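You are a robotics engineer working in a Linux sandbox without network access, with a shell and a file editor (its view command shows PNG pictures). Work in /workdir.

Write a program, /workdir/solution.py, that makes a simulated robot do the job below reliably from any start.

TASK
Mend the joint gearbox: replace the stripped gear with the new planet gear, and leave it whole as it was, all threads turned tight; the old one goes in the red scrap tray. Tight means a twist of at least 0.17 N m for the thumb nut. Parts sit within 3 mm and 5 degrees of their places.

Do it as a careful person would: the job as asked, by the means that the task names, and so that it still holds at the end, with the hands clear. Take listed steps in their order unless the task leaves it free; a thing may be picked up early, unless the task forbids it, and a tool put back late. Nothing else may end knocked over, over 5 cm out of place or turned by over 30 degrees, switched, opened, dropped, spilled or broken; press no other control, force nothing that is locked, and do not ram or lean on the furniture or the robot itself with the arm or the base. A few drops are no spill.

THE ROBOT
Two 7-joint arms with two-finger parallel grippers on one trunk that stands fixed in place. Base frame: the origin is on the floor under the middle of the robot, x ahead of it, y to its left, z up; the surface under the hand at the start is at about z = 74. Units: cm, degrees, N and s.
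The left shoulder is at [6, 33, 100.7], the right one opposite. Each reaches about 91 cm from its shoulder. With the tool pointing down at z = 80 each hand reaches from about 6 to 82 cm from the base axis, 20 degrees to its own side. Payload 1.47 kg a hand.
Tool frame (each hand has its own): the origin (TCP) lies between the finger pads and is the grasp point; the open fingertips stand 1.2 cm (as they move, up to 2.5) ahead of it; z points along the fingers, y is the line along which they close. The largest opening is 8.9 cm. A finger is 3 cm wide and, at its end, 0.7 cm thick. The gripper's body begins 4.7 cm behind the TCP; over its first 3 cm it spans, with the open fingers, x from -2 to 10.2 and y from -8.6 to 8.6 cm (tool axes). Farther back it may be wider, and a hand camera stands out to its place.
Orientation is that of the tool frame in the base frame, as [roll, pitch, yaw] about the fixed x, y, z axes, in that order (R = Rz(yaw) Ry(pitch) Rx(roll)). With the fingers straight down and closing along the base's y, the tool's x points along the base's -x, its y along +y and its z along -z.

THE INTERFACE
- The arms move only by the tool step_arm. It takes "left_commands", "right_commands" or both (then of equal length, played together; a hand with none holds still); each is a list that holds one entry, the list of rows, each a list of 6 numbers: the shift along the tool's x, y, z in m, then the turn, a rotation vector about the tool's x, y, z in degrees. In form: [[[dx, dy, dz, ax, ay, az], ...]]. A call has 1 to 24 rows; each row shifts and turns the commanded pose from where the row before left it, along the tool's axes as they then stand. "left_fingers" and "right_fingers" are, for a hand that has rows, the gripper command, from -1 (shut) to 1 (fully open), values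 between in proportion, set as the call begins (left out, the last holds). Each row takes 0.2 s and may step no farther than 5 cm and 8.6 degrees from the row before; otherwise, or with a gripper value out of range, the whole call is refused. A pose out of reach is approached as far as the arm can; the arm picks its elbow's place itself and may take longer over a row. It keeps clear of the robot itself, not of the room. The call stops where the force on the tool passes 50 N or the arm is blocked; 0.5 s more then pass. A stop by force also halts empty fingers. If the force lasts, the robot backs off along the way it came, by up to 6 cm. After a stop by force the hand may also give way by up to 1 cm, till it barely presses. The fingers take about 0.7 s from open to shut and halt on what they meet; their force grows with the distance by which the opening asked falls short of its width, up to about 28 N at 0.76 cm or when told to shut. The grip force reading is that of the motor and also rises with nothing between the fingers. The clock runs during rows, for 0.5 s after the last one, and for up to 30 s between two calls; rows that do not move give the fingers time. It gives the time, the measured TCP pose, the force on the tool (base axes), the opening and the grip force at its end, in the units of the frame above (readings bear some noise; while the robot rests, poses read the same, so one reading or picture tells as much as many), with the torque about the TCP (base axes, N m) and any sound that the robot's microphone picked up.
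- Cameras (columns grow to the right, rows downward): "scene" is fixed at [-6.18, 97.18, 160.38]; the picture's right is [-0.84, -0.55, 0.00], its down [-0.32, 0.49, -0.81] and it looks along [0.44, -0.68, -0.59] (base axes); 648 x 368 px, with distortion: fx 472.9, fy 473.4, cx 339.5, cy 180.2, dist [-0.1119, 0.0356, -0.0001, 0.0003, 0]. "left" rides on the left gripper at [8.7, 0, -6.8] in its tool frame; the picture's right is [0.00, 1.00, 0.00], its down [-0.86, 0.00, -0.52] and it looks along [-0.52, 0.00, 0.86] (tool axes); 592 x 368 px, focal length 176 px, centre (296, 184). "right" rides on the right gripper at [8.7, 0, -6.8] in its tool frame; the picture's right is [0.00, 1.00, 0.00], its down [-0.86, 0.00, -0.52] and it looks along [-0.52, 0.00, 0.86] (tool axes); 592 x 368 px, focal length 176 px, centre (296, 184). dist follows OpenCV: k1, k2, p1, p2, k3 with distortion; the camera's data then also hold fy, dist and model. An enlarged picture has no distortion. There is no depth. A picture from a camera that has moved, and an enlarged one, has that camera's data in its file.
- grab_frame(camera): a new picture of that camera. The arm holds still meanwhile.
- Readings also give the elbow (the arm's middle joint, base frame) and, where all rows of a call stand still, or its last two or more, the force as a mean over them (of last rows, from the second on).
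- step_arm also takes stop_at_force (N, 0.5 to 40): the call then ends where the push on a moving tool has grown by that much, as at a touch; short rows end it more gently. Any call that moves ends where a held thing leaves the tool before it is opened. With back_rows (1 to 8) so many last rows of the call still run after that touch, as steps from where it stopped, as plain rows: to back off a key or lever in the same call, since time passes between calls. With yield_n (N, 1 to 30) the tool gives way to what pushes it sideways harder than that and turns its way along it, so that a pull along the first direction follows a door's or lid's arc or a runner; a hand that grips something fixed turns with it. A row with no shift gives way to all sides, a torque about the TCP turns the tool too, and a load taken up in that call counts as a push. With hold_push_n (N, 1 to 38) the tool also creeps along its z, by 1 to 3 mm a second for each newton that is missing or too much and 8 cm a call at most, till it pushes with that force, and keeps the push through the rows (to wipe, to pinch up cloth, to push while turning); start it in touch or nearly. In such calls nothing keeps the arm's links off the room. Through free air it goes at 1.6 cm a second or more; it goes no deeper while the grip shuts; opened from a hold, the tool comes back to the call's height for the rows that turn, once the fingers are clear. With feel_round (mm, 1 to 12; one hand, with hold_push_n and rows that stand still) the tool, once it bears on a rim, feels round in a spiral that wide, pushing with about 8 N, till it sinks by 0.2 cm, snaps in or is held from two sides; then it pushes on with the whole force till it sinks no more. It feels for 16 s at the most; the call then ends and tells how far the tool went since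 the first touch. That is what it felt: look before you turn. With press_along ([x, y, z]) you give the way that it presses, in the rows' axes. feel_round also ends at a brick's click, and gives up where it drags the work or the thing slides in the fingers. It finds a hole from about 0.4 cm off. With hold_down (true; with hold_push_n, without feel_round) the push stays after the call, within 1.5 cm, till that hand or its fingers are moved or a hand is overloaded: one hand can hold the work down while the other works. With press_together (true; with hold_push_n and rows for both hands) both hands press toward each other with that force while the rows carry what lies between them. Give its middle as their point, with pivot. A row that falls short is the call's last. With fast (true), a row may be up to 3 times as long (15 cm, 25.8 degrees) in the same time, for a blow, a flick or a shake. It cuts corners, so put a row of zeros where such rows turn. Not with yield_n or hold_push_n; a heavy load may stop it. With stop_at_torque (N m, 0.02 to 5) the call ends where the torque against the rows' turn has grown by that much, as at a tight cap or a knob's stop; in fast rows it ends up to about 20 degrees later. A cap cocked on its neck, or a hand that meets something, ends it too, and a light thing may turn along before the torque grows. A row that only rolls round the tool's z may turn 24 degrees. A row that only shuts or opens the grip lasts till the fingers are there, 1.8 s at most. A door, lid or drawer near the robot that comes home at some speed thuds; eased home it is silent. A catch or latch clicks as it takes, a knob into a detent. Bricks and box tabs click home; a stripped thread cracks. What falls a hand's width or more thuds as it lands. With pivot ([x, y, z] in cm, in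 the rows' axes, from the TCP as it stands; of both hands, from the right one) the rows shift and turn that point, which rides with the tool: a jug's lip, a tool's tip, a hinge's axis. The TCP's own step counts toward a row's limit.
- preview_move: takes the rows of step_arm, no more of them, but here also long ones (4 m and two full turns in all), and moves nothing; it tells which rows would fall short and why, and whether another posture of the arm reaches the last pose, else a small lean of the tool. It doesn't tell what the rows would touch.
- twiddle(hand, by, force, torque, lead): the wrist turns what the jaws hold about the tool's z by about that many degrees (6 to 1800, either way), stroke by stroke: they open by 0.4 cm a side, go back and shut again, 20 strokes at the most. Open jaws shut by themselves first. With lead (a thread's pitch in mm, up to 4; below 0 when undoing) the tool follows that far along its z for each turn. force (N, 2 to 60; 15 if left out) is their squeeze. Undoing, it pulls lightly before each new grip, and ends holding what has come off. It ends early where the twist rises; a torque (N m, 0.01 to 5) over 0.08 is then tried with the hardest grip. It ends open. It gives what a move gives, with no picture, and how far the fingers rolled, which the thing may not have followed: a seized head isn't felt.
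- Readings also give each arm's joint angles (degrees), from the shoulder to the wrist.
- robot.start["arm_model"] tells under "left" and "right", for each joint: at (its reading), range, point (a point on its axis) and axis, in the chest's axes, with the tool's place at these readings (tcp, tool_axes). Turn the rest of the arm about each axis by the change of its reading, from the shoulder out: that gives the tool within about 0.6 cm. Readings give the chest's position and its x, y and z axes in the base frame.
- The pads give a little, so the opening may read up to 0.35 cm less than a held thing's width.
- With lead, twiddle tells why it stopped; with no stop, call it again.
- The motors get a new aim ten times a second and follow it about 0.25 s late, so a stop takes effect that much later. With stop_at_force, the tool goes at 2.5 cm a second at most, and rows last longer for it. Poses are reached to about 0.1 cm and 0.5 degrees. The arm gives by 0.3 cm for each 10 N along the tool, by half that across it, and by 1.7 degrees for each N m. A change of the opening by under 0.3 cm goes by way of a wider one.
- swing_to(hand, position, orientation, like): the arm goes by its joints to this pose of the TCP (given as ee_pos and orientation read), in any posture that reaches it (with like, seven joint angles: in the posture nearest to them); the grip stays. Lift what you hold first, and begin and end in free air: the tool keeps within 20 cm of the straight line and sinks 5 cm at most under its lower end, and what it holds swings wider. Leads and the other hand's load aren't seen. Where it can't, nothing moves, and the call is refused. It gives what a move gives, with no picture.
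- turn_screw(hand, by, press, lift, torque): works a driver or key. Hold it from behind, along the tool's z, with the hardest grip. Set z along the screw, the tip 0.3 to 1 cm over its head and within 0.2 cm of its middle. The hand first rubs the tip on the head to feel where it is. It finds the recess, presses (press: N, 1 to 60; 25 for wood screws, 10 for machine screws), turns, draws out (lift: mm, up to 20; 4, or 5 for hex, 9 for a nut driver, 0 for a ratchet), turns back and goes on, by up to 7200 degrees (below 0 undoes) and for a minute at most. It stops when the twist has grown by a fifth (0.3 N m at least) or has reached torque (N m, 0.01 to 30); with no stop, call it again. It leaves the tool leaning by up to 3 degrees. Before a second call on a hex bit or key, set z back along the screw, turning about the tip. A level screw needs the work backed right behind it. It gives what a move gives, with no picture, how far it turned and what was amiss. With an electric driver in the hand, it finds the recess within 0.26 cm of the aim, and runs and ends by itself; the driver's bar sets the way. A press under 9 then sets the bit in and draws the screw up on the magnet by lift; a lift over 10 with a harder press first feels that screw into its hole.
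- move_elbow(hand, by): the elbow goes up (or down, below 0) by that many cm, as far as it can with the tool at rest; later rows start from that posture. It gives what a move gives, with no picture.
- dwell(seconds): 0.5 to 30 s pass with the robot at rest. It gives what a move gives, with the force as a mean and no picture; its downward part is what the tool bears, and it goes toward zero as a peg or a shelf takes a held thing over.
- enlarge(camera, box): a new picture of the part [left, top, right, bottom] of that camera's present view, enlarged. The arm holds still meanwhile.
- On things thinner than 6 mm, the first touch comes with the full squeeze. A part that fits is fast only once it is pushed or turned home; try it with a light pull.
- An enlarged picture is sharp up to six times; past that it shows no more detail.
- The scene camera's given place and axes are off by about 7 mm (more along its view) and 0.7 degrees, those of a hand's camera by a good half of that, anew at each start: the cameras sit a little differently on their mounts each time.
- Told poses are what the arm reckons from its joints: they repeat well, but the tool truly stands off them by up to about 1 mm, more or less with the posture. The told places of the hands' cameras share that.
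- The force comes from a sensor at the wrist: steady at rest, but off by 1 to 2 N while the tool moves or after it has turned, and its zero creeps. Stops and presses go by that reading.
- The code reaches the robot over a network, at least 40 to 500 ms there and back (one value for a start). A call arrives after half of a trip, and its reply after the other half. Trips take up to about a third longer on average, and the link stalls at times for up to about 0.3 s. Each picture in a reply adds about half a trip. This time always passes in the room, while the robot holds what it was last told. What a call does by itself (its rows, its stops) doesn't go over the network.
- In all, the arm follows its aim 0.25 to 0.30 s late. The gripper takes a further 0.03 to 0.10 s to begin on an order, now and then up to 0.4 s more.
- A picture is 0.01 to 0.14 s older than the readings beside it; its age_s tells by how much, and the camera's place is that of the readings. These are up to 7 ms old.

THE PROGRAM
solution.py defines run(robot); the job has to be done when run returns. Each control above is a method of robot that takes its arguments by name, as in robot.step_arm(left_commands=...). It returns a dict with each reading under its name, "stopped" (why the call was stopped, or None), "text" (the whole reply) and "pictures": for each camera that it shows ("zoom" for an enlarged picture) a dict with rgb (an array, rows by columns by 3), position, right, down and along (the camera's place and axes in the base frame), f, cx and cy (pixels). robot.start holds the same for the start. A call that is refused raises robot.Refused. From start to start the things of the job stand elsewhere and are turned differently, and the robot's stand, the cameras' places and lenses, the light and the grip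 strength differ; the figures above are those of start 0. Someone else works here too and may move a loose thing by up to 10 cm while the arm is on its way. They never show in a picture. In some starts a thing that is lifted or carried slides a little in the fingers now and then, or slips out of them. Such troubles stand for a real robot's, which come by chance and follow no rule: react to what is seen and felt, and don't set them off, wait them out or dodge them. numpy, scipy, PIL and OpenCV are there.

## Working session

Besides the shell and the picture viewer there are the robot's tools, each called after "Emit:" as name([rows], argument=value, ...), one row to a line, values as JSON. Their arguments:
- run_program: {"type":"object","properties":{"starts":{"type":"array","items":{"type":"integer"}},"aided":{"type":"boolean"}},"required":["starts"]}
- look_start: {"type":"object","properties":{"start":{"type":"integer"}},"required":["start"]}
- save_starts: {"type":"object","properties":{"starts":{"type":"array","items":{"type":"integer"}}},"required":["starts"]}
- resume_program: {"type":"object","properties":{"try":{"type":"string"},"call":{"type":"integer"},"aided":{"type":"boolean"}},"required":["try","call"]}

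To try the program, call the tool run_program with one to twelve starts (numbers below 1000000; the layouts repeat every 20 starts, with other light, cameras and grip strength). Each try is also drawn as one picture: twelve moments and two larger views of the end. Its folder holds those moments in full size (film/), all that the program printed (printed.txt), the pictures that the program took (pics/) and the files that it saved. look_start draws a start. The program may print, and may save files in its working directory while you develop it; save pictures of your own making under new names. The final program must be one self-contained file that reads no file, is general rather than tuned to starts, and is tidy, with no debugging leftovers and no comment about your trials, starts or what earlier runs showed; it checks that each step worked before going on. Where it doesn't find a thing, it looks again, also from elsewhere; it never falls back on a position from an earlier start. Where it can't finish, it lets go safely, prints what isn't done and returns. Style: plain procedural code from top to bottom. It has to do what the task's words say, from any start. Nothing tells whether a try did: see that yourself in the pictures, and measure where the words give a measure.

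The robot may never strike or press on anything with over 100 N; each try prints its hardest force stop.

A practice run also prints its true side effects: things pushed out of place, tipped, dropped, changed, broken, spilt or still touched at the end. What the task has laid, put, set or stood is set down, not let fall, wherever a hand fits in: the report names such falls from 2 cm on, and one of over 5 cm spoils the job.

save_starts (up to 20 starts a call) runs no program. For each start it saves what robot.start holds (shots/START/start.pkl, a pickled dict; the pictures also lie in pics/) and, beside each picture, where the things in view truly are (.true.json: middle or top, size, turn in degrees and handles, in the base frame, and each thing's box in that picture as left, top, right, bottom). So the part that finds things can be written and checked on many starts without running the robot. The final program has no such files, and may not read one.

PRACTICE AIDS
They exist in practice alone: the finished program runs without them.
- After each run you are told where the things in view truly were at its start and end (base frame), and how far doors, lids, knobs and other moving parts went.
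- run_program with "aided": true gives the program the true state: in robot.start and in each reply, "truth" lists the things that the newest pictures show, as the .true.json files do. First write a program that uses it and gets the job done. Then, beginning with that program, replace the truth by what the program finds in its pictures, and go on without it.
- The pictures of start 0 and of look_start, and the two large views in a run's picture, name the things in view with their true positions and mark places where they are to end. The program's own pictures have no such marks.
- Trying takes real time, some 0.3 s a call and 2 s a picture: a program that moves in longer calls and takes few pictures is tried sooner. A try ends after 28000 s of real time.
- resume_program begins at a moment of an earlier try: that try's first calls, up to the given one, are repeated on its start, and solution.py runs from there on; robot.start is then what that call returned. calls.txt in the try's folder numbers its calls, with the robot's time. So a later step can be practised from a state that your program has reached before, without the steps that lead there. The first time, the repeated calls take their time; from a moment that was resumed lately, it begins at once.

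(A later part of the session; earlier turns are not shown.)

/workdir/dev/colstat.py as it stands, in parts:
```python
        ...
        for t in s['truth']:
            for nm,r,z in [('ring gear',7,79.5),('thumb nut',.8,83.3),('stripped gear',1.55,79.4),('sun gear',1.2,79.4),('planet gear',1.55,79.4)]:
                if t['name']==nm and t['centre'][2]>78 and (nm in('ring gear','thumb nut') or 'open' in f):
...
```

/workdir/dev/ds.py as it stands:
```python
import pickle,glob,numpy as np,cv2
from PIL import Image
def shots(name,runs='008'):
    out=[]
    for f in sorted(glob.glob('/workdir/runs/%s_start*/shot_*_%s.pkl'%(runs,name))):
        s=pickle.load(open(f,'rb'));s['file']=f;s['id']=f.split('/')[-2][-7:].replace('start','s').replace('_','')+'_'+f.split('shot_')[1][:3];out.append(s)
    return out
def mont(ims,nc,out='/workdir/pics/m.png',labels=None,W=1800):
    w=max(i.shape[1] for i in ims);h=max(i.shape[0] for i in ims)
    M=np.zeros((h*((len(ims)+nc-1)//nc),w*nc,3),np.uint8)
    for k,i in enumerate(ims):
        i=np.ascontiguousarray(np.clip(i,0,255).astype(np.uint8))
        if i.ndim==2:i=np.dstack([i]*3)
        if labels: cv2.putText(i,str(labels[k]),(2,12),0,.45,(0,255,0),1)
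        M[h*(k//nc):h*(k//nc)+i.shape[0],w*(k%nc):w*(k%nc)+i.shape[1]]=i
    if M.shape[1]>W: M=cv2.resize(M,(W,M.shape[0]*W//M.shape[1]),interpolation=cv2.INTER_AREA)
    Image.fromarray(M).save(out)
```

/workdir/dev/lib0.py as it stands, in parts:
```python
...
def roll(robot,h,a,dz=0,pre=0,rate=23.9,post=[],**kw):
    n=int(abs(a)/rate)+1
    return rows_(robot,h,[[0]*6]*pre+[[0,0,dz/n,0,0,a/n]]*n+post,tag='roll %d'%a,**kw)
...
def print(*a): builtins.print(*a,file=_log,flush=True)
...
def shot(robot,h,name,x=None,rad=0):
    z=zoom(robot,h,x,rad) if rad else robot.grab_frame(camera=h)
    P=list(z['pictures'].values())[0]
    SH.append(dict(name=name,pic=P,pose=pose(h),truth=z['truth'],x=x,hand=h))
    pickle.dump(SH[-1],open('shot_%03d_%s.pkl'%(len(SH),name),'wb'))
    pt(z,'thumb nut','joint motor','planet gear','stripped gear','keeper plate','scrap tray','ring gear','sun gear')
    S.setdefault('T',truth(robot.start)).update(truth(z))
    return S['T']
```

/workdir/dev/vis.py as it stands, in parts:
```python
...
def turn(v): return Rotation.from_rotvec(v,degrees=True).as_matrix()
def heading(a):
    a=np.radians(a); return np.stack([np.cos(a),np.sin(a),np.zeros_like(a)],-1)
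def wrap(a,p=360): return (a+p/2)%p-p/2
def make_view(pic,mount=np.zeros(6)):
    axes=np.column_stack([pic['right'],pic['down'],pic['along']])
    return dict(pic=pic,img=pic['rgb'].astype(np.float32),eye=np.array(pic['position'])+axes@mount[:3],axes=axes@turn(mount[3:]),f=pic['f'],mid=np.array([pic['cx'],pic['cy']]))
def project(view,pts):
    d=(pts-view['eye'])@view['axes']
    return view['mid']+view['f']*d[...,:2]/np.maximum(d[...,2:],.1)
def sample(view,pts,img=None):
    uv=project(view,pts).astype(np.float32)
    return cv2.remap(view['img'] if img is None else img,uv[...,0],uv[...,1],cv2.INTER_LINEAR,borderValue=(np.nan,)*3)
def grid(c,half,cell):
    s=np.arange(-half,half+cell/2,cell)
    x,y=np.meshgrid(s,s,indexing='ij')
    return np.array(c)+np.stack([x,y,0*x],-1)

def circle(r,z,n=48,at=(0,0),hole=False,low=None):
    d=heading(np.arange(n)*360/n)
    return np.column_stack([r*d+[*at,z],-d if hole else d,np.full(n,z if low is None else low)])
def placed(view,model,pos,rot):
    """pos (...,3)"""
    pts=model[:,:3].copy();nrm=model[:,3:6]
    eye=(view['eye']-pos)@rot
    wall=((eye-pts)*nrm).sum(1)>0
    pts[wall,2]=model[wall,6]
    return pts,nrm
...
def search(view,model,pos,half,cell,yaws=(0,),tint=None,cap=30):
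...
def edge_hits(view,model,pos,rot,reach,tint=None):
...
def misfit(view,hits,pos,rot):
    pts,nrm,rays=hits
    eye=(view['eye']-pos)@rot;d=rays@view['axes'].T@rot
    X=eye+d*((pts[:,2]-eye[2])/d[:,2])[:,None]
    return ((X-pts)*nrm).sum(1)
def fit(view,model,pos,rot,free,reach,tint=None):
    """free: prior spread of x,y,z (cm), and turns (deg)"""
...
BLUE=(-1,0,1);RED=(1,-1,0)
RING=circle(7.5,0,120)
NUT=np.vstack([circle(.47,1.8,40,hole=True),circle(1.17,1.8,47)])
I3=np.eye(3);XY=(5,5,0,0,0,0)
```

```bash
cd /workdir/dev && sed -i 's/^RING=circle(7.5,0,120)/RING=circle(7.49,-.06,120)/' vis.py cal.py && sed -i 's/circle(.47,1.8,40,hole=True),circle(1.17,1.8,47)/circle(.49,1.8,40,hole=True),circle(1.157,1.8,47)/' vis.py && python cal.py 0 && cat >> ds.py <<'E'
def cview(s):
    import vis
    M=pickle.load(open('/workdir/dev/mounts.pkl','rb'))
    return vis.make_view(s['pic'],M[s['file'].rsplit('/',1)[0]][:6])
def tr(s,name): return [t for t in s['truth'] if t['name']==name]
E
python -c "
from ds import *;from vis import *
ims=[]
for n,k in [('newgear2',3),('newgear3',3),('newheld',6),('nuttable2',10),('platetable2',3),('oldgear',3)]:
    s=shots(n)[k];ims.append(cv2.resize(s['pic']['rgb'][:,96:496],None,fx=1.5,fy=1.5,interpolation=cv2.INTER_CUBIC))
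mont(ims,3)
"
```

```text
21 [ 0.016 -0.183 -0.907 -0.25   0.104  0.413] [0.003 0.006] [0.058 0.045] -0.4 [0. 0. 0. 0. 0. 0.] err 0.042 0.018 q [0.833 0.667 0.655 0.678] 3
23 [-0.213  0.24   0.316 -0.268 -0.088 -0.024] [ 0.009 -0.001] [0.011 0.   ] 0.3 [0. 0. 0. 0. 0. 0.] err 0.038 0.015 q [0.75  0.598 0.701 0.713] 3
24 [ 0.01  -0.396  0.051 -0.279  0.512  0.648] [0.001 0.001] [-0.034  0.026] -0.0 [0. 0. 0. 0. 0. 0.] err 0.038 0.016 q [0.825 0.563 0.575 0.609] 3
25 [-0.305 -0.219  0.26  -0.116 -0.08   0.51 ] [ 0.008 -0.001] [ 0.091 -0.063] -0.2 [0. 0. 0. 0. 0. 0.] err 0.039 0.014 q [0.75  0.621 0.644 0.736] 3
27 [ 0.241  0.249 -0.357 -0.216  0.084  0.16 ] [-0.001  0.008] [-0.006  0.038] -0.1 [0. 0. 0. 0. 0. 0.] err 0.035 0.015 q [0.792 0.782 0.701 0.724] 4
28 [-0.329 -0.023  0.676 -0.48   0.271  0.054] [ 0.007 -0.007] [-0.039 -0.094] 0.3 [0. 0. 0. 0. 0. 0.] err 0.088 0.019 q [0.742 0.655 0.655 0.644] 3
29 [-0.017  0.253  0.183 -0.041  0.338 -0.337] [-0.001  0.008] [-0.012 -0.03 ] 0.5 [0. 0. 0. 0. 0. 0.] err 0.045 0.013 q [0.75  0.69  0.644 0.701] 4
30 [ 0.282  0.121  0.334 -0.523  0.074  0.   ] [-0.005  0.006] [ 0.014 -0.032] 0.2 [0. 0. 0. 0. 0. 0.] err 0.039 0.014 q [0.75  0.609 0.632 0.793] 3
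33 [ 0.131  0.072  0.129  0.126  0.22  -0.325] [0.004 0.004] [-0.084  0.033] 0.4 [0. 0. 0. 0. 0. 0.] err 0.033 0.014 q [0.758 0.563 0.667 0.724] 4
34 [ 0.277  0.004 -0.332 -0.2    0.02  -0.165] [-0.005 -0.006] [-0.037 -0.014] 0.5 [0. 0. 0. 0. 0. 0.] err 0.034 0.015 q [0.775 0.655 0.644 0.667] 4
37 [ 0.308 -0.596  0.205 -0.214  0.065  0.142] [-0.011 -0.003] [-0.051  0.028] 0.1 [0. 0. 0. 0. 0. 0.] err 0.036 0.014 q [0.783 0.69  0.632 0.77 ] 4
39 [ 0.155  0.068  0.898 -0.357  0.17  -0.092] [-0.001 -0.009] [ 0.015 -0.041] -0.5 [0. 0. 0. 0. 0. 0.] err 0.058 0.019 q [0.692 0.644 0.586 0.54 ] 4
```

View /workdir/pics/m.png

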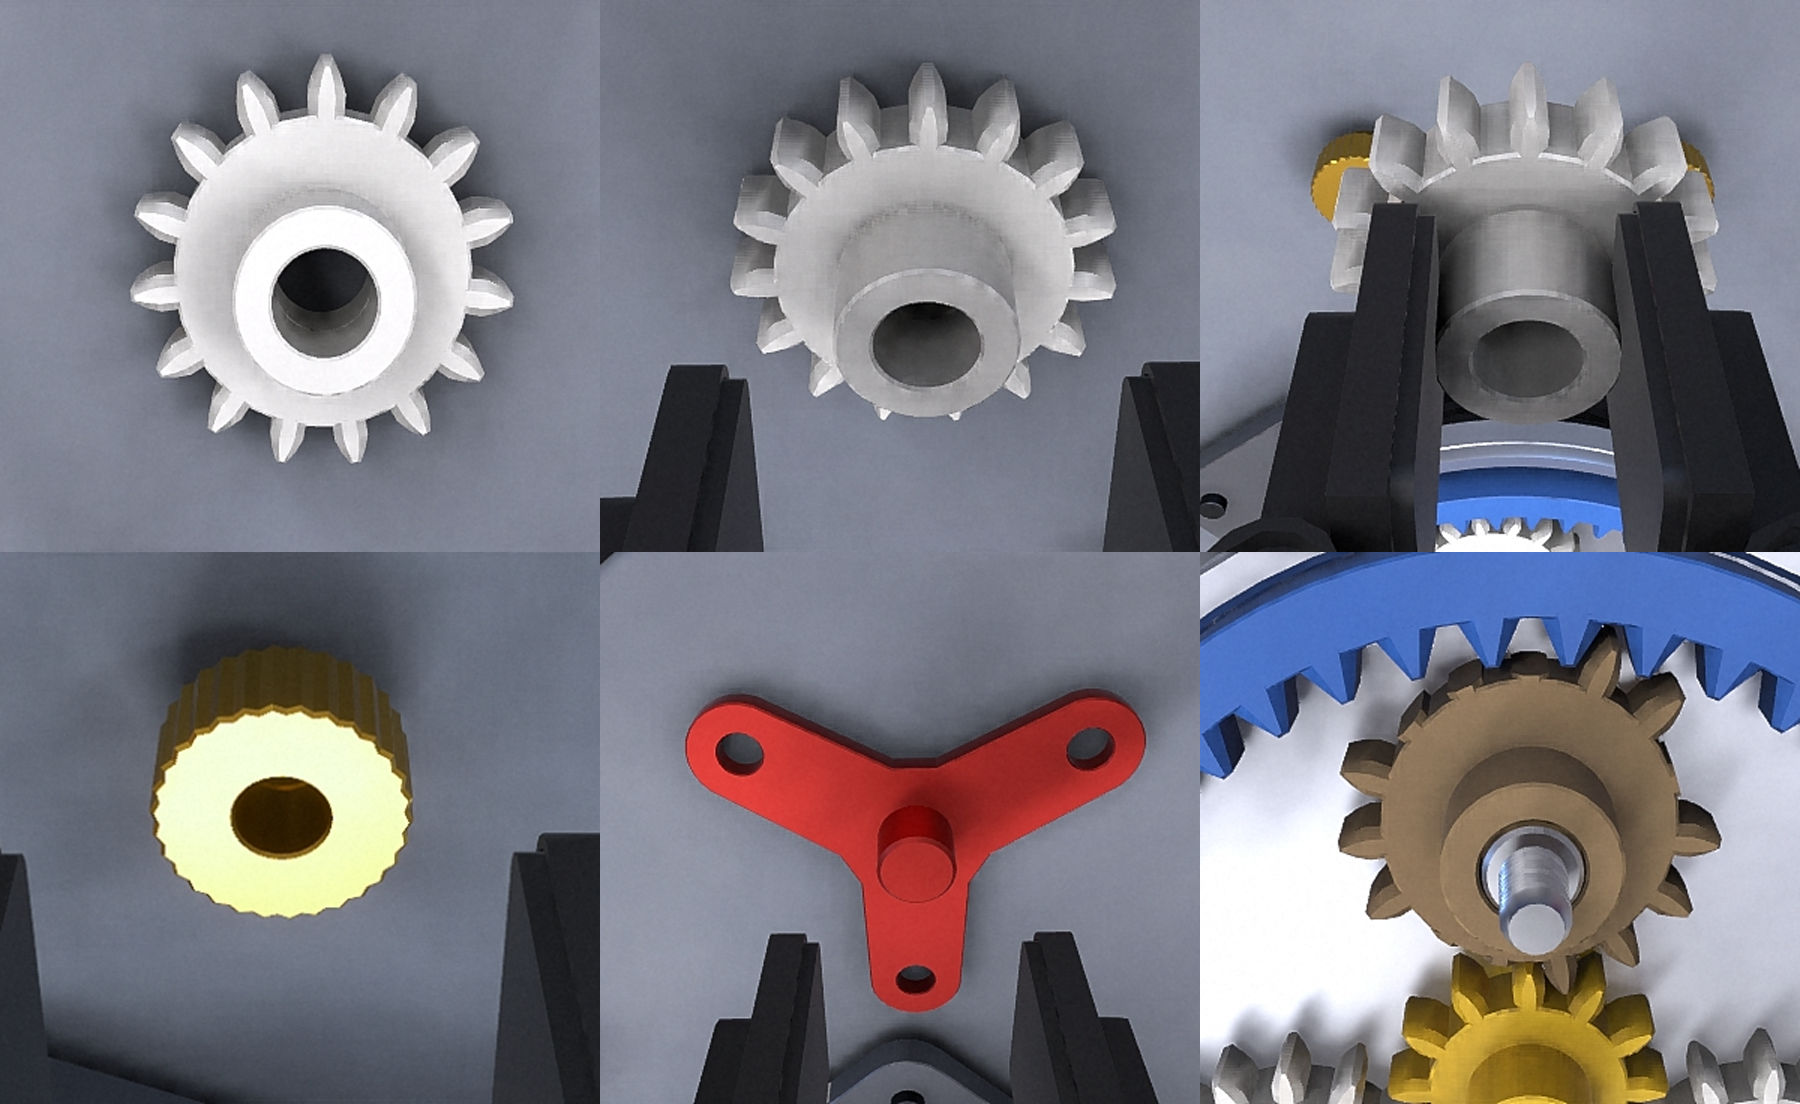

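```bash
cd /workdir/dev && cat >> vis.py <<'E'
def line(a,b,z,low,n):
    a,b=np.array(a),np.array(b);d=(b-a)/np.linalg.norm(b-a)
    return np.array([[*(a+(b-a)*(i+.5)/n),z,-d[1],d[0],0,low] for i in range(n)])
def star(half,n):
    both=np.vstack([half,half*[1,-1,1,1,-1,1,1]])
    return np.vstack([np.column_stack([both[:,:3]@r,both[:,3:6]@r,both[:,6]]) for r in turn(np.outer(np.arange(n),[0,0,360/n]))])
PLATE=star(np.vstack([line((1.1,1.2),(4.05,1.1),.57,.03,8),circle(1.1,.57,32,(4.05,0),low=.03)[1:9],circle(.48,.6,20,(4.05,0),True,0)[1:10]]),3)
HUB=np.vstack([circle(.66,2.6,48,hole=True),circle(1.1,2.57,48)])
TEETH=star(np.vstack([line((2.0,.23),(2.25,.2),.9,.2,1),line((2.25,.2),(2.5,.07),.9,.2,2),line((2.5,.05),(2.5,0),.9,.2,1)]),15)
GEAR=np.vstack([HUB,TEETH])
def draw(view,model,pos,rot,im=None,col=(0,255,0),k=1):
    if im is None: im=cv2.resize(view['pic']['rgb'],None,fx=k,fy=k,interpolation=cv2.INTER_CUBIC)
    pts,_=placed(view,model,pos,rot)
    for u in project(view,pos+pts@rot.T): cv2.circle(im,tuple(int(x) for x in np.round(((u+.5)*k-.5)*16)),12,col,-1,cv2.LINE_AA,4)
    return im
def yaw_of(rot): return np.degrees(np.arctan2(rot[1,0],rot[0,0]))
XYA=(5,5,0,0,0,90)
E
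cat > t.py <<'E'
from ds import *;from vis import *
np.set_printoptions(precision=3,suppress=True,linewidth=170)
ims=[]
def stat(v,m,p,R,t,acc):
    for j in range(len(m)):
        h=edge_hits(v,m[j:j+1],p,R,.15,t)
        if len(h[0]): acc.append((j,h[0][0,2]!=m[j,2],misfit(v,h,p,R)[0]))
acc=[]
for i,s in enumerate(shots('platetable')+shots('platetable2')):
    v=cview(s);t=tr(s,'keeper plate')[0];c=np.r_[t['centre'][:2],74]-1.01*heading(t['yaw']+90)
    sc,p,a=search(v,PLATE,c,2,.25,range(0,120,6),RED)
    p,R,q=fit(v,PLATE,p,turn([0,0,a]),XYA,.4,RED);print(s['id'],round(sc,2),p-c,wrap(yaw_of(R)-t['yaw']-90,120).round(1),q.round(2));stat(v,PLATE,p,R,RED,acc)
    if i in(0,12): ims.append(draw(v,PLATE,p,R,k=1.5))
A=np.array(acc)
for w in (0,1): print([round(float(np.median(A[(A[:,0]%25==j)&(A[:,1]==w),2])),3) for j in range(25)])
acc=[]
for i,s in enumerate(shots('newgear')+shots('newgear2')+shots('newgear3')):
    v=cview(s);t=[t for t in tr(s,'planet gear') if t['centre'][2]<77][0];c=np.r_[t['centre'][:2],74]
    sc,p,a=search(v,HUB,c,1.5,.08)
    p,R,q=fit(v,HUB,p,I3,XY,.15)
    s2,_,a=search(v,TEETH,p,0,.06,range(24))
    p2,R,q2=fit(v,GEAR,p,turn([0,0,a]),XYA,.12);print(s['id'],round(sc,2),round(s2,2),p-c,p2-p,wrap(yaw_of(R)-t['yaw'],24).round(1),q.round(2),q2.round(2))
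    if i>9: stat(v,GEAR,p,R,None,acc)
    if i in(13,14,23,24): ims.append(draw(v,GEAR,p,R,k=1.5))
A=np.array(acc);print(np.median(A[A[:,0]<48,2]),np.median(A[A[:,0]//48==1,2]));A=A[A[:,0]>95]
for w in (0,1): print([round(float(np.median(A[(A[:,0]%4==j)&(A[:,1]==w),2])),3) for j in range(4)])
mont(ims,2)
E
python t.py 2>&1 | grep -v -i warn
```

```text
s21_039 0.56 [0.079 0.043 0.   ] 0.3 0.7
s23_039 0.54 [ 0.005 -0.087  0.   ] 0.1 0.71
s24_039 0.68 [0.023 0.074 0.   ] 0.4 0.69
s25_039 0.68 [-0.014 -0.015  0.   ] 0.4 0.69
s27_039 0.62 [0.002 0.068 0.   ] -0.1 0.68
s28_039 0.63 [ 0.034 -0.061  0.   ] 0.1 0.69
s29_040 0.65 [ 0.084 -0.034  0.   ] -0.3 0.68
s30_039 0.64 [0.026 0.075 0.   ] 0.4 0.69
s34_040 0.59 [-0.058 -0.019  0.   ] -0.2 0.69
s37_040 0.61 [-0.104  0.004  0.   ] -0.3 0.68
s21_040 0.47 [0.099 0.041 0.   ] 0.3 0.72
s23_040 0.5 [ 0.003 -0.063  0.   ] 0.1 0.77
s24_040 0.59 [-0.004  0.07   0.   ] 0.4 0.78
s25_040 0.62 [-0.02  -0.014  0.   ] 0.3 0.75
s27_040 0.53 [-0.019  0.045  0.   ] -0.1 0.8
s28_040 0.55 [ 0.056 -0.067  0.   ] 0.1 0.8
s29_041 0.61 [ 0.074 -0.015  0.   ] -0.3 0.81
s30_040 0.59 [0.061 0.077 0.   ] 0.4 0.77
s34_041 0.55 [-0.002  0.001  0.   ] -0.1 0.78
s37_041 0.55 [-0.114  0.035  0.   ] -0.3 0.86
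[-0.017, -0.019, -0.022, -0.024, -0.025, -0.028, -0.029, -0.032, -0.021, -0.025, -0.028, -0.029, -0.03, -0.029, -0.03, -0.033, -0.001, -0.006, -0.008, -0.01, -0.007, 0.002, 0.003, 0.003, 0.003]
[-0.055, -0.044, -0.05, -0.048, -0.052, -0.061, -0.053, -0.055, -0.052, -0.096, -0.082, -0.069, -0.051, -0.05, -0.049, -0.057, -0.052, -0.106, -0.079, -0.013, -0.015, -0.045, -0.023, -0.046, 0.004]
s21_031 0.69 0.39 [ 0.047 -0.045  0.   ] [0.014 0.04  0.   ] 0.1 1.0 0.79
s23_031 0.65 0.42 [ 0.069 -0.119  0.   ] [0.005 0.03  0.   ] 0.3 1.0 0.87
s24_031 0.61 0.34 [-0.089  0.075  0.   ] [ 0.006 -0.041  0.   ] -0.3 1.0 0.75
s25_031 0.64 0.39 [ 0.051 -0.092  0.   ] [0.017 0.023 0.   ] 0.3 1.0 0.87
s27_031 0.6 0.44 [-0.033  0.108  0.   ] [0.007 0.026 0.   ] 0.2 1.0 0.85
s28_031 0.64 0.42 [ 0.014 -0.07   0.   ] [0.027 0.008 0.   ] -0.5 0.99 0.87
s29_031 0.66 0.46 [0.029 0.066 0.   ] [0.002 0.025 0.   ] -0.3 1.0 0.88
s30_031 0.66 0.46 [ 0.05  -0.065  0.   ] [0.006 0.021 0.   ] -0.4 0.99 0.9
s34_031 0.67 0.41 [-0.014  0.001  0.   ] [0.014 0.043 0.   ] 0.2 0.98 0.76
s37_031 0.64 0.39 [-0.062 -0.061  0.   ] [0.007 0.019 0.   ] -0.1 1.0 0.87
s21_032 0.71 0.39 [ 0.022 -0.022  0.   ] [0.02  0.027 0.   ] 0.1 0.68 0.69
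s23_032 0.67 0.41 [ 0.039 -0.103  0.   ] [0.003 0.032 0.   ] 0.3 0.69 0.75
s24_032 0.68 0.42 [-0.041  0.045  0.   ] [ 0.013 -0.02   0.   ] -0.1 0.75 0.76
s25_032 0.68 0.37 [ 0.04  -0.103  0.   ] [0.017 0.031 0.   ] 0.2 0.74 0.79
s27_032 0.62 0.42 [-0.057  0.089  0.   ] [0.011 0.029 0.   ] 0.4 0.74 0.75
s28_032 0.68 0.45 [-0.011 -0.053  0.   ] [0.024 0.019 0.   ] -0.4 0.71 0.75
s29_032 0.67 0.44 [0.005 0.051 0.   ] [0.01  0.033 0.   ] -0.2 0.77 0.76
s30_032 0.67 0.46 [ 0.035 -0.037  0.   ] [0.002 0.026 0.   ] -0.4 0.79 0.77
s34_032 0.68 0.43 [-0.04   0.042  0.   ] [0.027 0.027 0.   ] 0.1 0.64 0.68
s37_032 0.69 0.4 [-0.068 -0.068  0.   ] [-0.004  0.03   0.   ] 0.0 0.68 0.73
s21_033 0.55 0.13 [ 0.06  -0.009  0.   ] [-0.003 -0.002  0.   ] 0.2 0.74 0.63
s23_033 0.54 0.14 [ 0.04  -0.097  0.   ] [ 0.004 -0.001  0.   ] 0.2 0.73 0.69
s24_033 0.58 0.11 [-0.054  0.042  0.   ] [0.003 0.004 0.   ] 0.4 0.86 0.62
s25_033 0.54 0.13 [ 0.055 -0.094  0.   ] [ 0.002 -0.004  0.   ] -0.0 0.84 0.69
s27_033 0.47 0.13 [-0.077  0.102  0.   ] [-0.005 -0.001  0.   ] 0.2 0.75 0.69
s28_033 0.55 0.1 [ 0.003 -0.064  0.   ] [-0.005 -0.004  0.   ] -0.7 0.9 0.69
s29_033 0.52 0.15 [-0.008  0.045  0.   ] [ 0.    -0.002  0.   ] -0.2 0.76 0.72
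s30_033 0.52 0.16 [ 0.029 -0.034  0.   ] [-0.001 -0.002  0.   ] -0.3 0.81 0.78
s34_033 0.53 0.15 [-0.016  0.035  0.   ] [-0.003 -0.005  0.   ] 0.1 0.78 0.67
s37_033 0.54 0.12 [-0.054 -0.079  0.   ] [-0.002 -0.008  0.   ] -0.2 0.8 0.75
0.025236553097639412 -0.009467983919119157
[0.045, 0.015, 0.023, 0.023]
[0.0, -0.009, -0.011, -0.005]
```

View /workdir/pics/m.png

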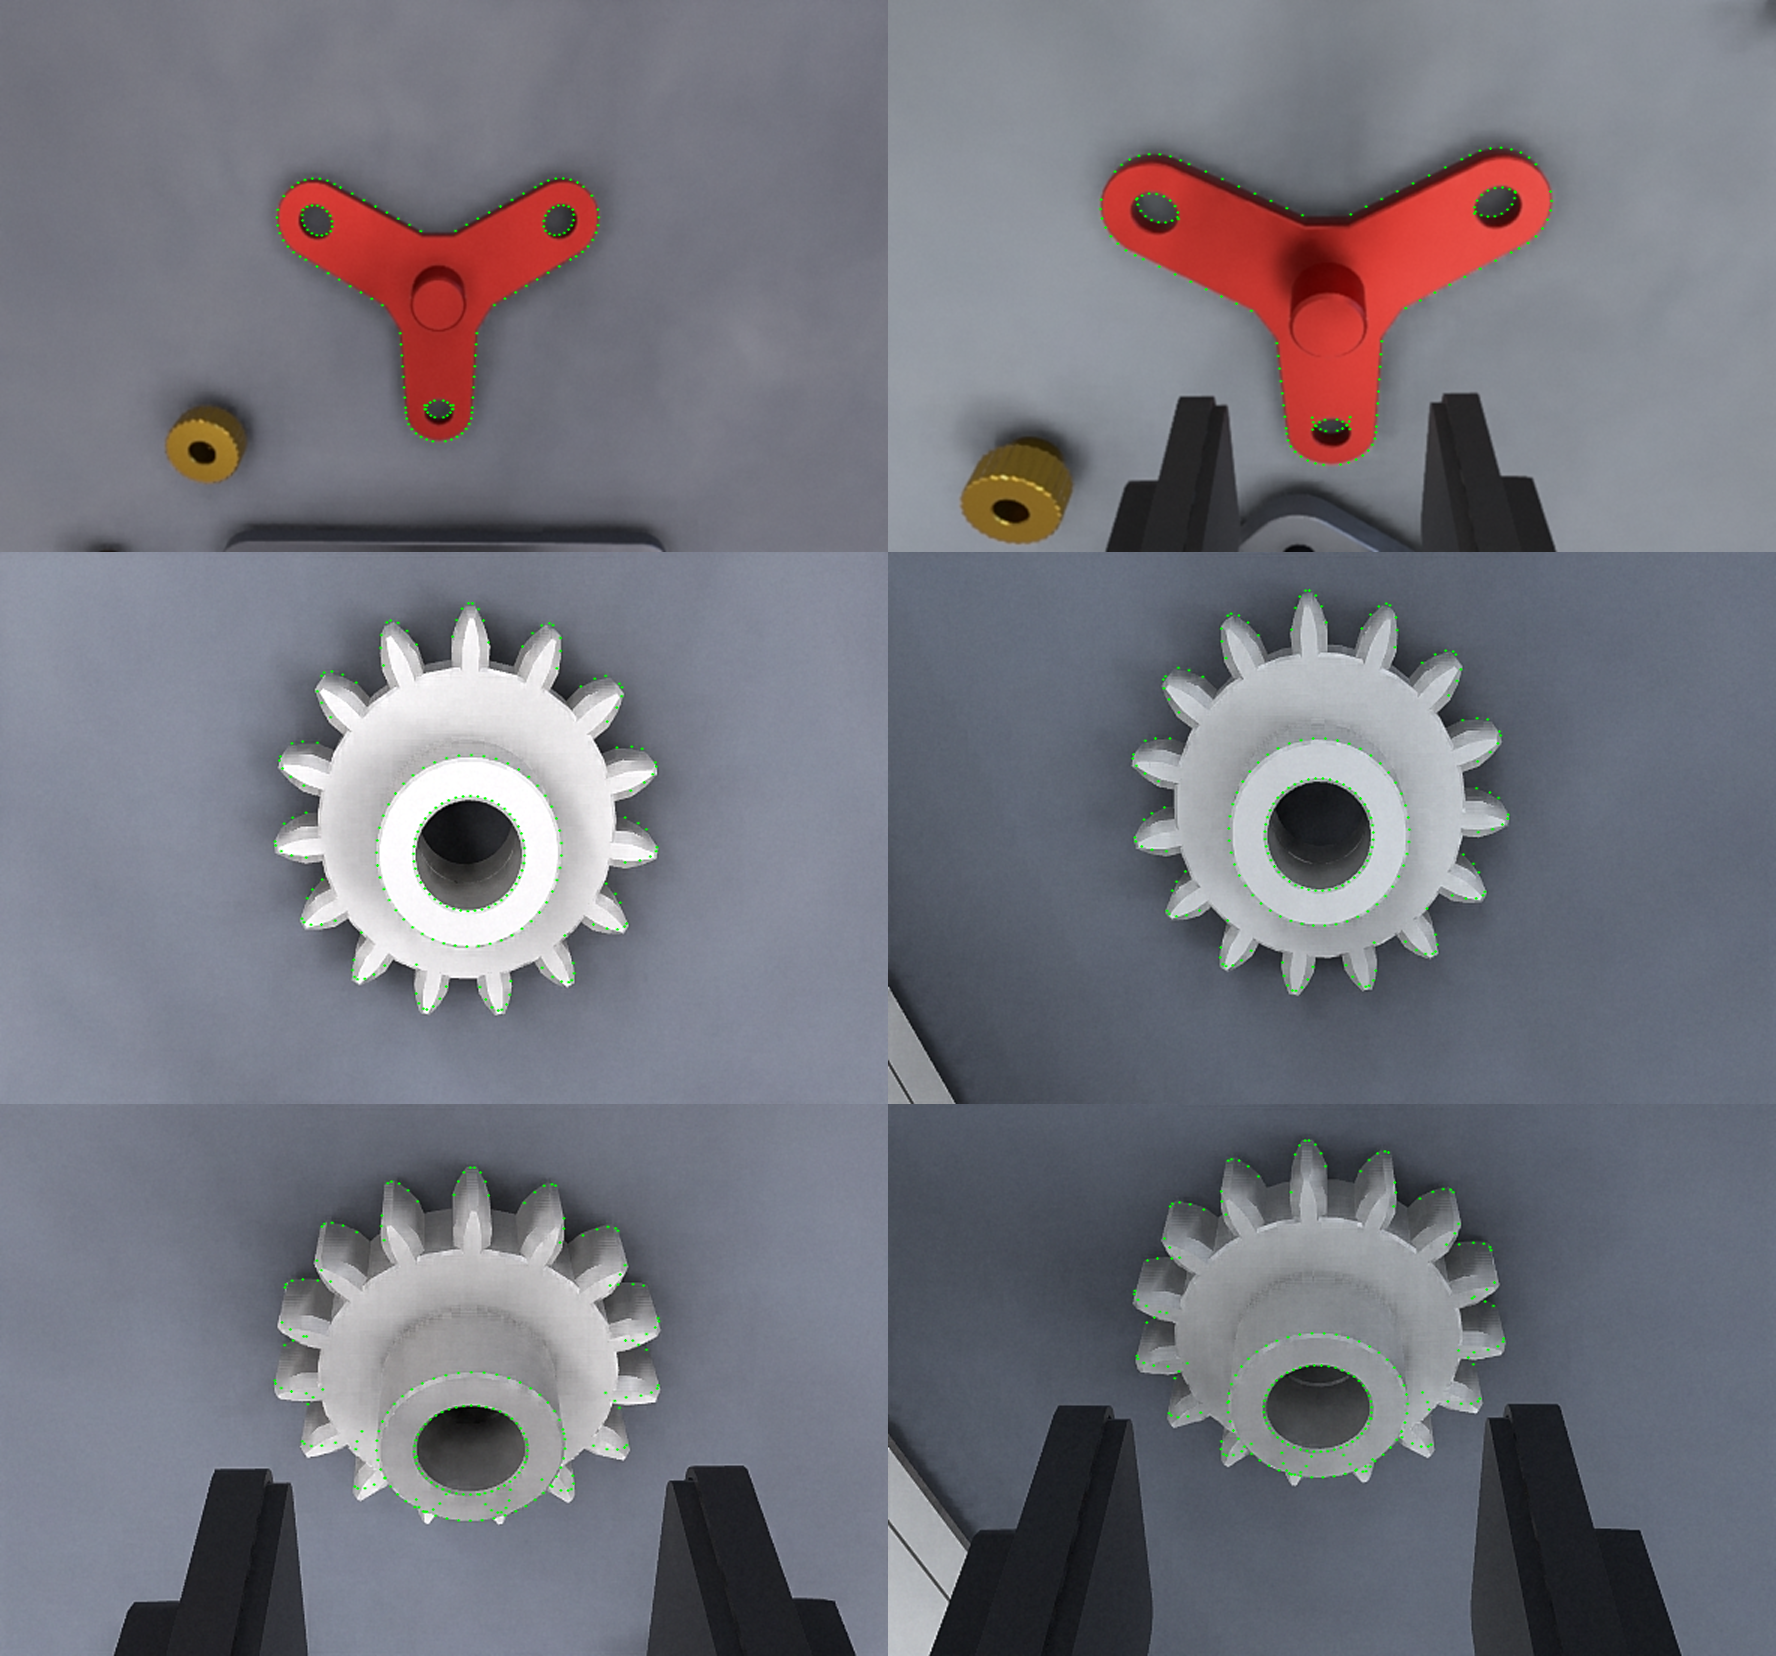

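```bash
cd /workdir/dev && cat > t.py <<'E'
from ds import *;from vis import *
ims=[];L=[]
M=pickle.load(open('mounts.pkl','rb'))
for n in ['boxplate','boxopen','boxgap','gap','stud','oldgear']:
  for s in shots(n)[:(5 if 'box' in n else 14)]:
    v=cview(s);x=M[s['file'].rsplit('/',1)[0]]
    for k in range(3):
        p=np.r_[x[8:10],82.4]+4.05*heading(x[10]+120*k)
        im=sample(v,grid(p,1.1,.015))
        if not np.isnan(im[73,73,0]): ims.append(np.nan_to_num(im));L.append(n)
mont(ims,12,labels=L)
E
python t.py
```

```text
(no output)
```

View /workdir/pics/m.png

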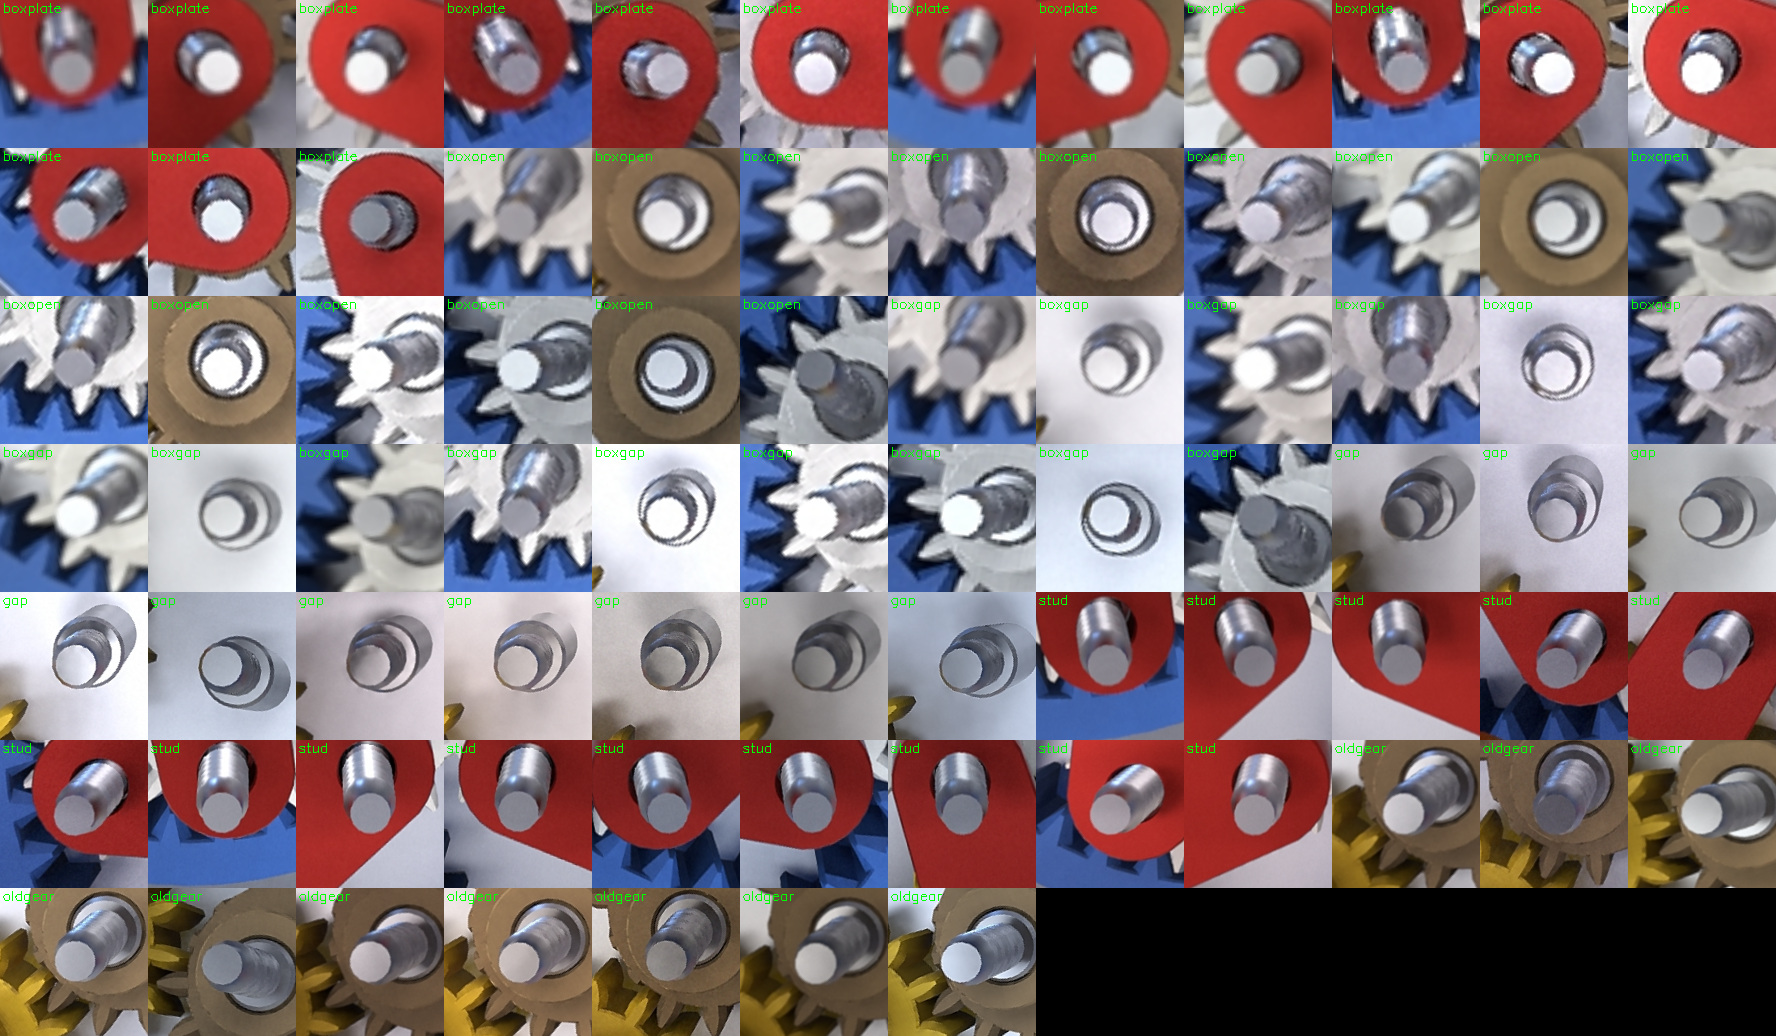

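```bash
cd /workdir/dev && cat >> vis.py <<'E'
def plate_outline(z,low):
    return star(np.vstack([line((1.1,1.19),(4.05,1.07),z,low,8),circle(1.07,z,32,(4.05,0),low=low)[1:9],circle(.48,z,20,(4.05,0),True,low)[1:10]]),3)
PLATE=plate_outline(.58,.58)
HUB=np.vstack([circle(.64,2.6,48,hole=True),circle(1.09,2.57,48)])
TEETH=star(np.vstack([line((2.0,.24),(2.25,.2),1.,.2,1),line((2.25,.2),(2.5,.07),1.,.2,2),line((2.5,.05),(2.5,0),1.,.2,1)]),15)
GEAR=np.vstack([HUB,TEETH])
STUD=circle(.3,.9,24)
def shifted(m,d):
    return m+[*d,0,0,0,d[2]]
def at_studs(ms): return np.vstack([shifted(m,4.05*heading(120.*k)) for k,m in enumerate(ms)])
RING=circle(7.49,-2.06,120)
ANY=np.vstack([at_studs([np.vstack([STUD,NUT[::2],shifted(HUB[::2],[0,0,-3.2])])]*3),shifted(PLATE[::2],[0,0,-.6])])
def hsv(c): return cv2.cvtColor(np.nan_to_num(c).astype(np.float32)/255,cv2.COLOR_RGB2HSV)
def read_box(v,near):
    _,c,_=search(v,RING,near,2.4,.2,tint=BLUE)
    c,_,q=fit(v,RING,c,I3,XY,.3,BLUE)
    sc=np.array([search(v,ANY,c,0.06,.06,[a])[0] for a in range(120)]);a=sc.argmax()
    ns=[search(v,NUT,c+4.05*heading(a+120.*k),.12,.06)[0] for k in range(3)]
    m=at_studs([NUT if n>.2 else STUD for n in ns])
    c2,R,q2=fit(v,m,c,turn([0,0,a]),(.1,.1,0,0,0,2),.12)
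    return c,q,c2,yaw_of(R),q2,np.array(ns),sc.max(),np.roll(sc,-a)[8:-8].max()
E
cat > t.py <<'E'
from ds import *;from vis import *
np.set_printoptions(precision=2,suppress=True,linewidth=170)
M=pickle.load(open('mounts.pkl','rb'))
for n in ['cal','box','boxplate','boxopen','boxgap','boxnew','boxwide','boxnut']:
  A=[]
  for s in shots(n):
    v=cview(s);x=M[s['file'].rsplit('/',1)[0]]
    t=tr(s,'joint motor')[0]
    c,q,c2,a,q2,ns,s1,s2=read_box(v,np.r_[t['centre'][:2],81.5])
    on=np.array([any(np.linalg.norm(np.array(u['centre'])-c-[0,0,.9]-4.05*heading(a+120*k))<.5 for u in tr(s,'thumb nut')) for k in range(3)])
    A.append([q,q2,np.linalg.norm(c2-c),np.linalg.norm(c2[:2]-x[8:10]),abs(wrap(a-x[10],120)),ns[on].min(initial=1),ns[~on].max(initial=-1),s1,s2/s1])
  print(n,'\n',np.min(A,0),'\n',np.median(A,0),'\n',np.max(A,0))
E
time python t.py
```

```text
cal 
 [ 0.68  0.53  0.    0.    0.    0.34 -1.    0.2   0.13] 
 [ 0.82  0.8   0.02  0.01  0.06  0.49 -1.    0.28  0.18] 
 [ 1.    0.95  0.05  0.05  0.22  0.61 -1.    0.34  0.32]
box 
 [ 0.75  0.56  0.    0.    0.    0.41 -1.    0.21  0.14] 
 [0.84 0.79 0.01 0.02 0.08 0.5  0.04 0.26 0.2 ] 
 [0.95 0.95 0.04 0.04 0.77 0.64 0.29 0.3  0.33]
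boxplate 
 [0.82 0.93 0.   0.   0.   1.   0.13 0.22 0.2 ] 
 [0.86 0.98 0.01 0.02 0.06 1.   0.16 0.24 0.25] 
 [0.97 1.   0.03 0.05 0.09 1.   0.18 0.27 0.28]
boxopen 
 [0.82 0.56 0.01 0.01 0.01 1.   0.28 0.25 0.16] 
 [0.86 0.62 0.02 0.02 0.09 1.   0.32 0.27 0.19] 
 [0.95 0.67 0.03 0.04 0.26 1.   0.47 0.31 0.22]
boxgap 
 [0.68 0.53 0.   0.01 0.   1.   0.13 0.22 0.13] 
 [0.73 0.91 0.01 0.03 0.04 1.   0.17 0.23 0.2 ] 
 [0.83 0.99 0.02 0.05 0.11 1.   0.24 0.26 0.23]
boxnew 
 [0.82 0.5  0.01 0.01 0.05 1.   0.25 0.23 0.17] 
 [0.86 0.57 0.01 0.03 0.11 1.   0.37 0.26 0.22] 
 [0.96 0.67 0.12 0.08 0.47 1.   0.38 0.32 0.28]
boxwide 
 [ 0.53  0.51  0.    0.    0.01  0.01 -0.08  0.08  0.17] 
 [0.73 0.74 0.03 0.03 0.13 0.46 0.08 0.2  0.3 ] 
 [0.97 0.99 0.15 0.09 0.76 1.   0.29 0.26 0.76]
boxnut 
 [ 0.76  0.39  0.    0.01  0.    0.4  -1.    0.16  0.17] 
 [0.81 0.84 0.03 0.04 0.14 0.52 0.08 0.25 0.24] 
 [0.96 0.99 0.24 0.21 1.25 1.   0.55 0.29 0.37]
real	0m34.741s
user	0m33.881s
sys	0m0.984s
```

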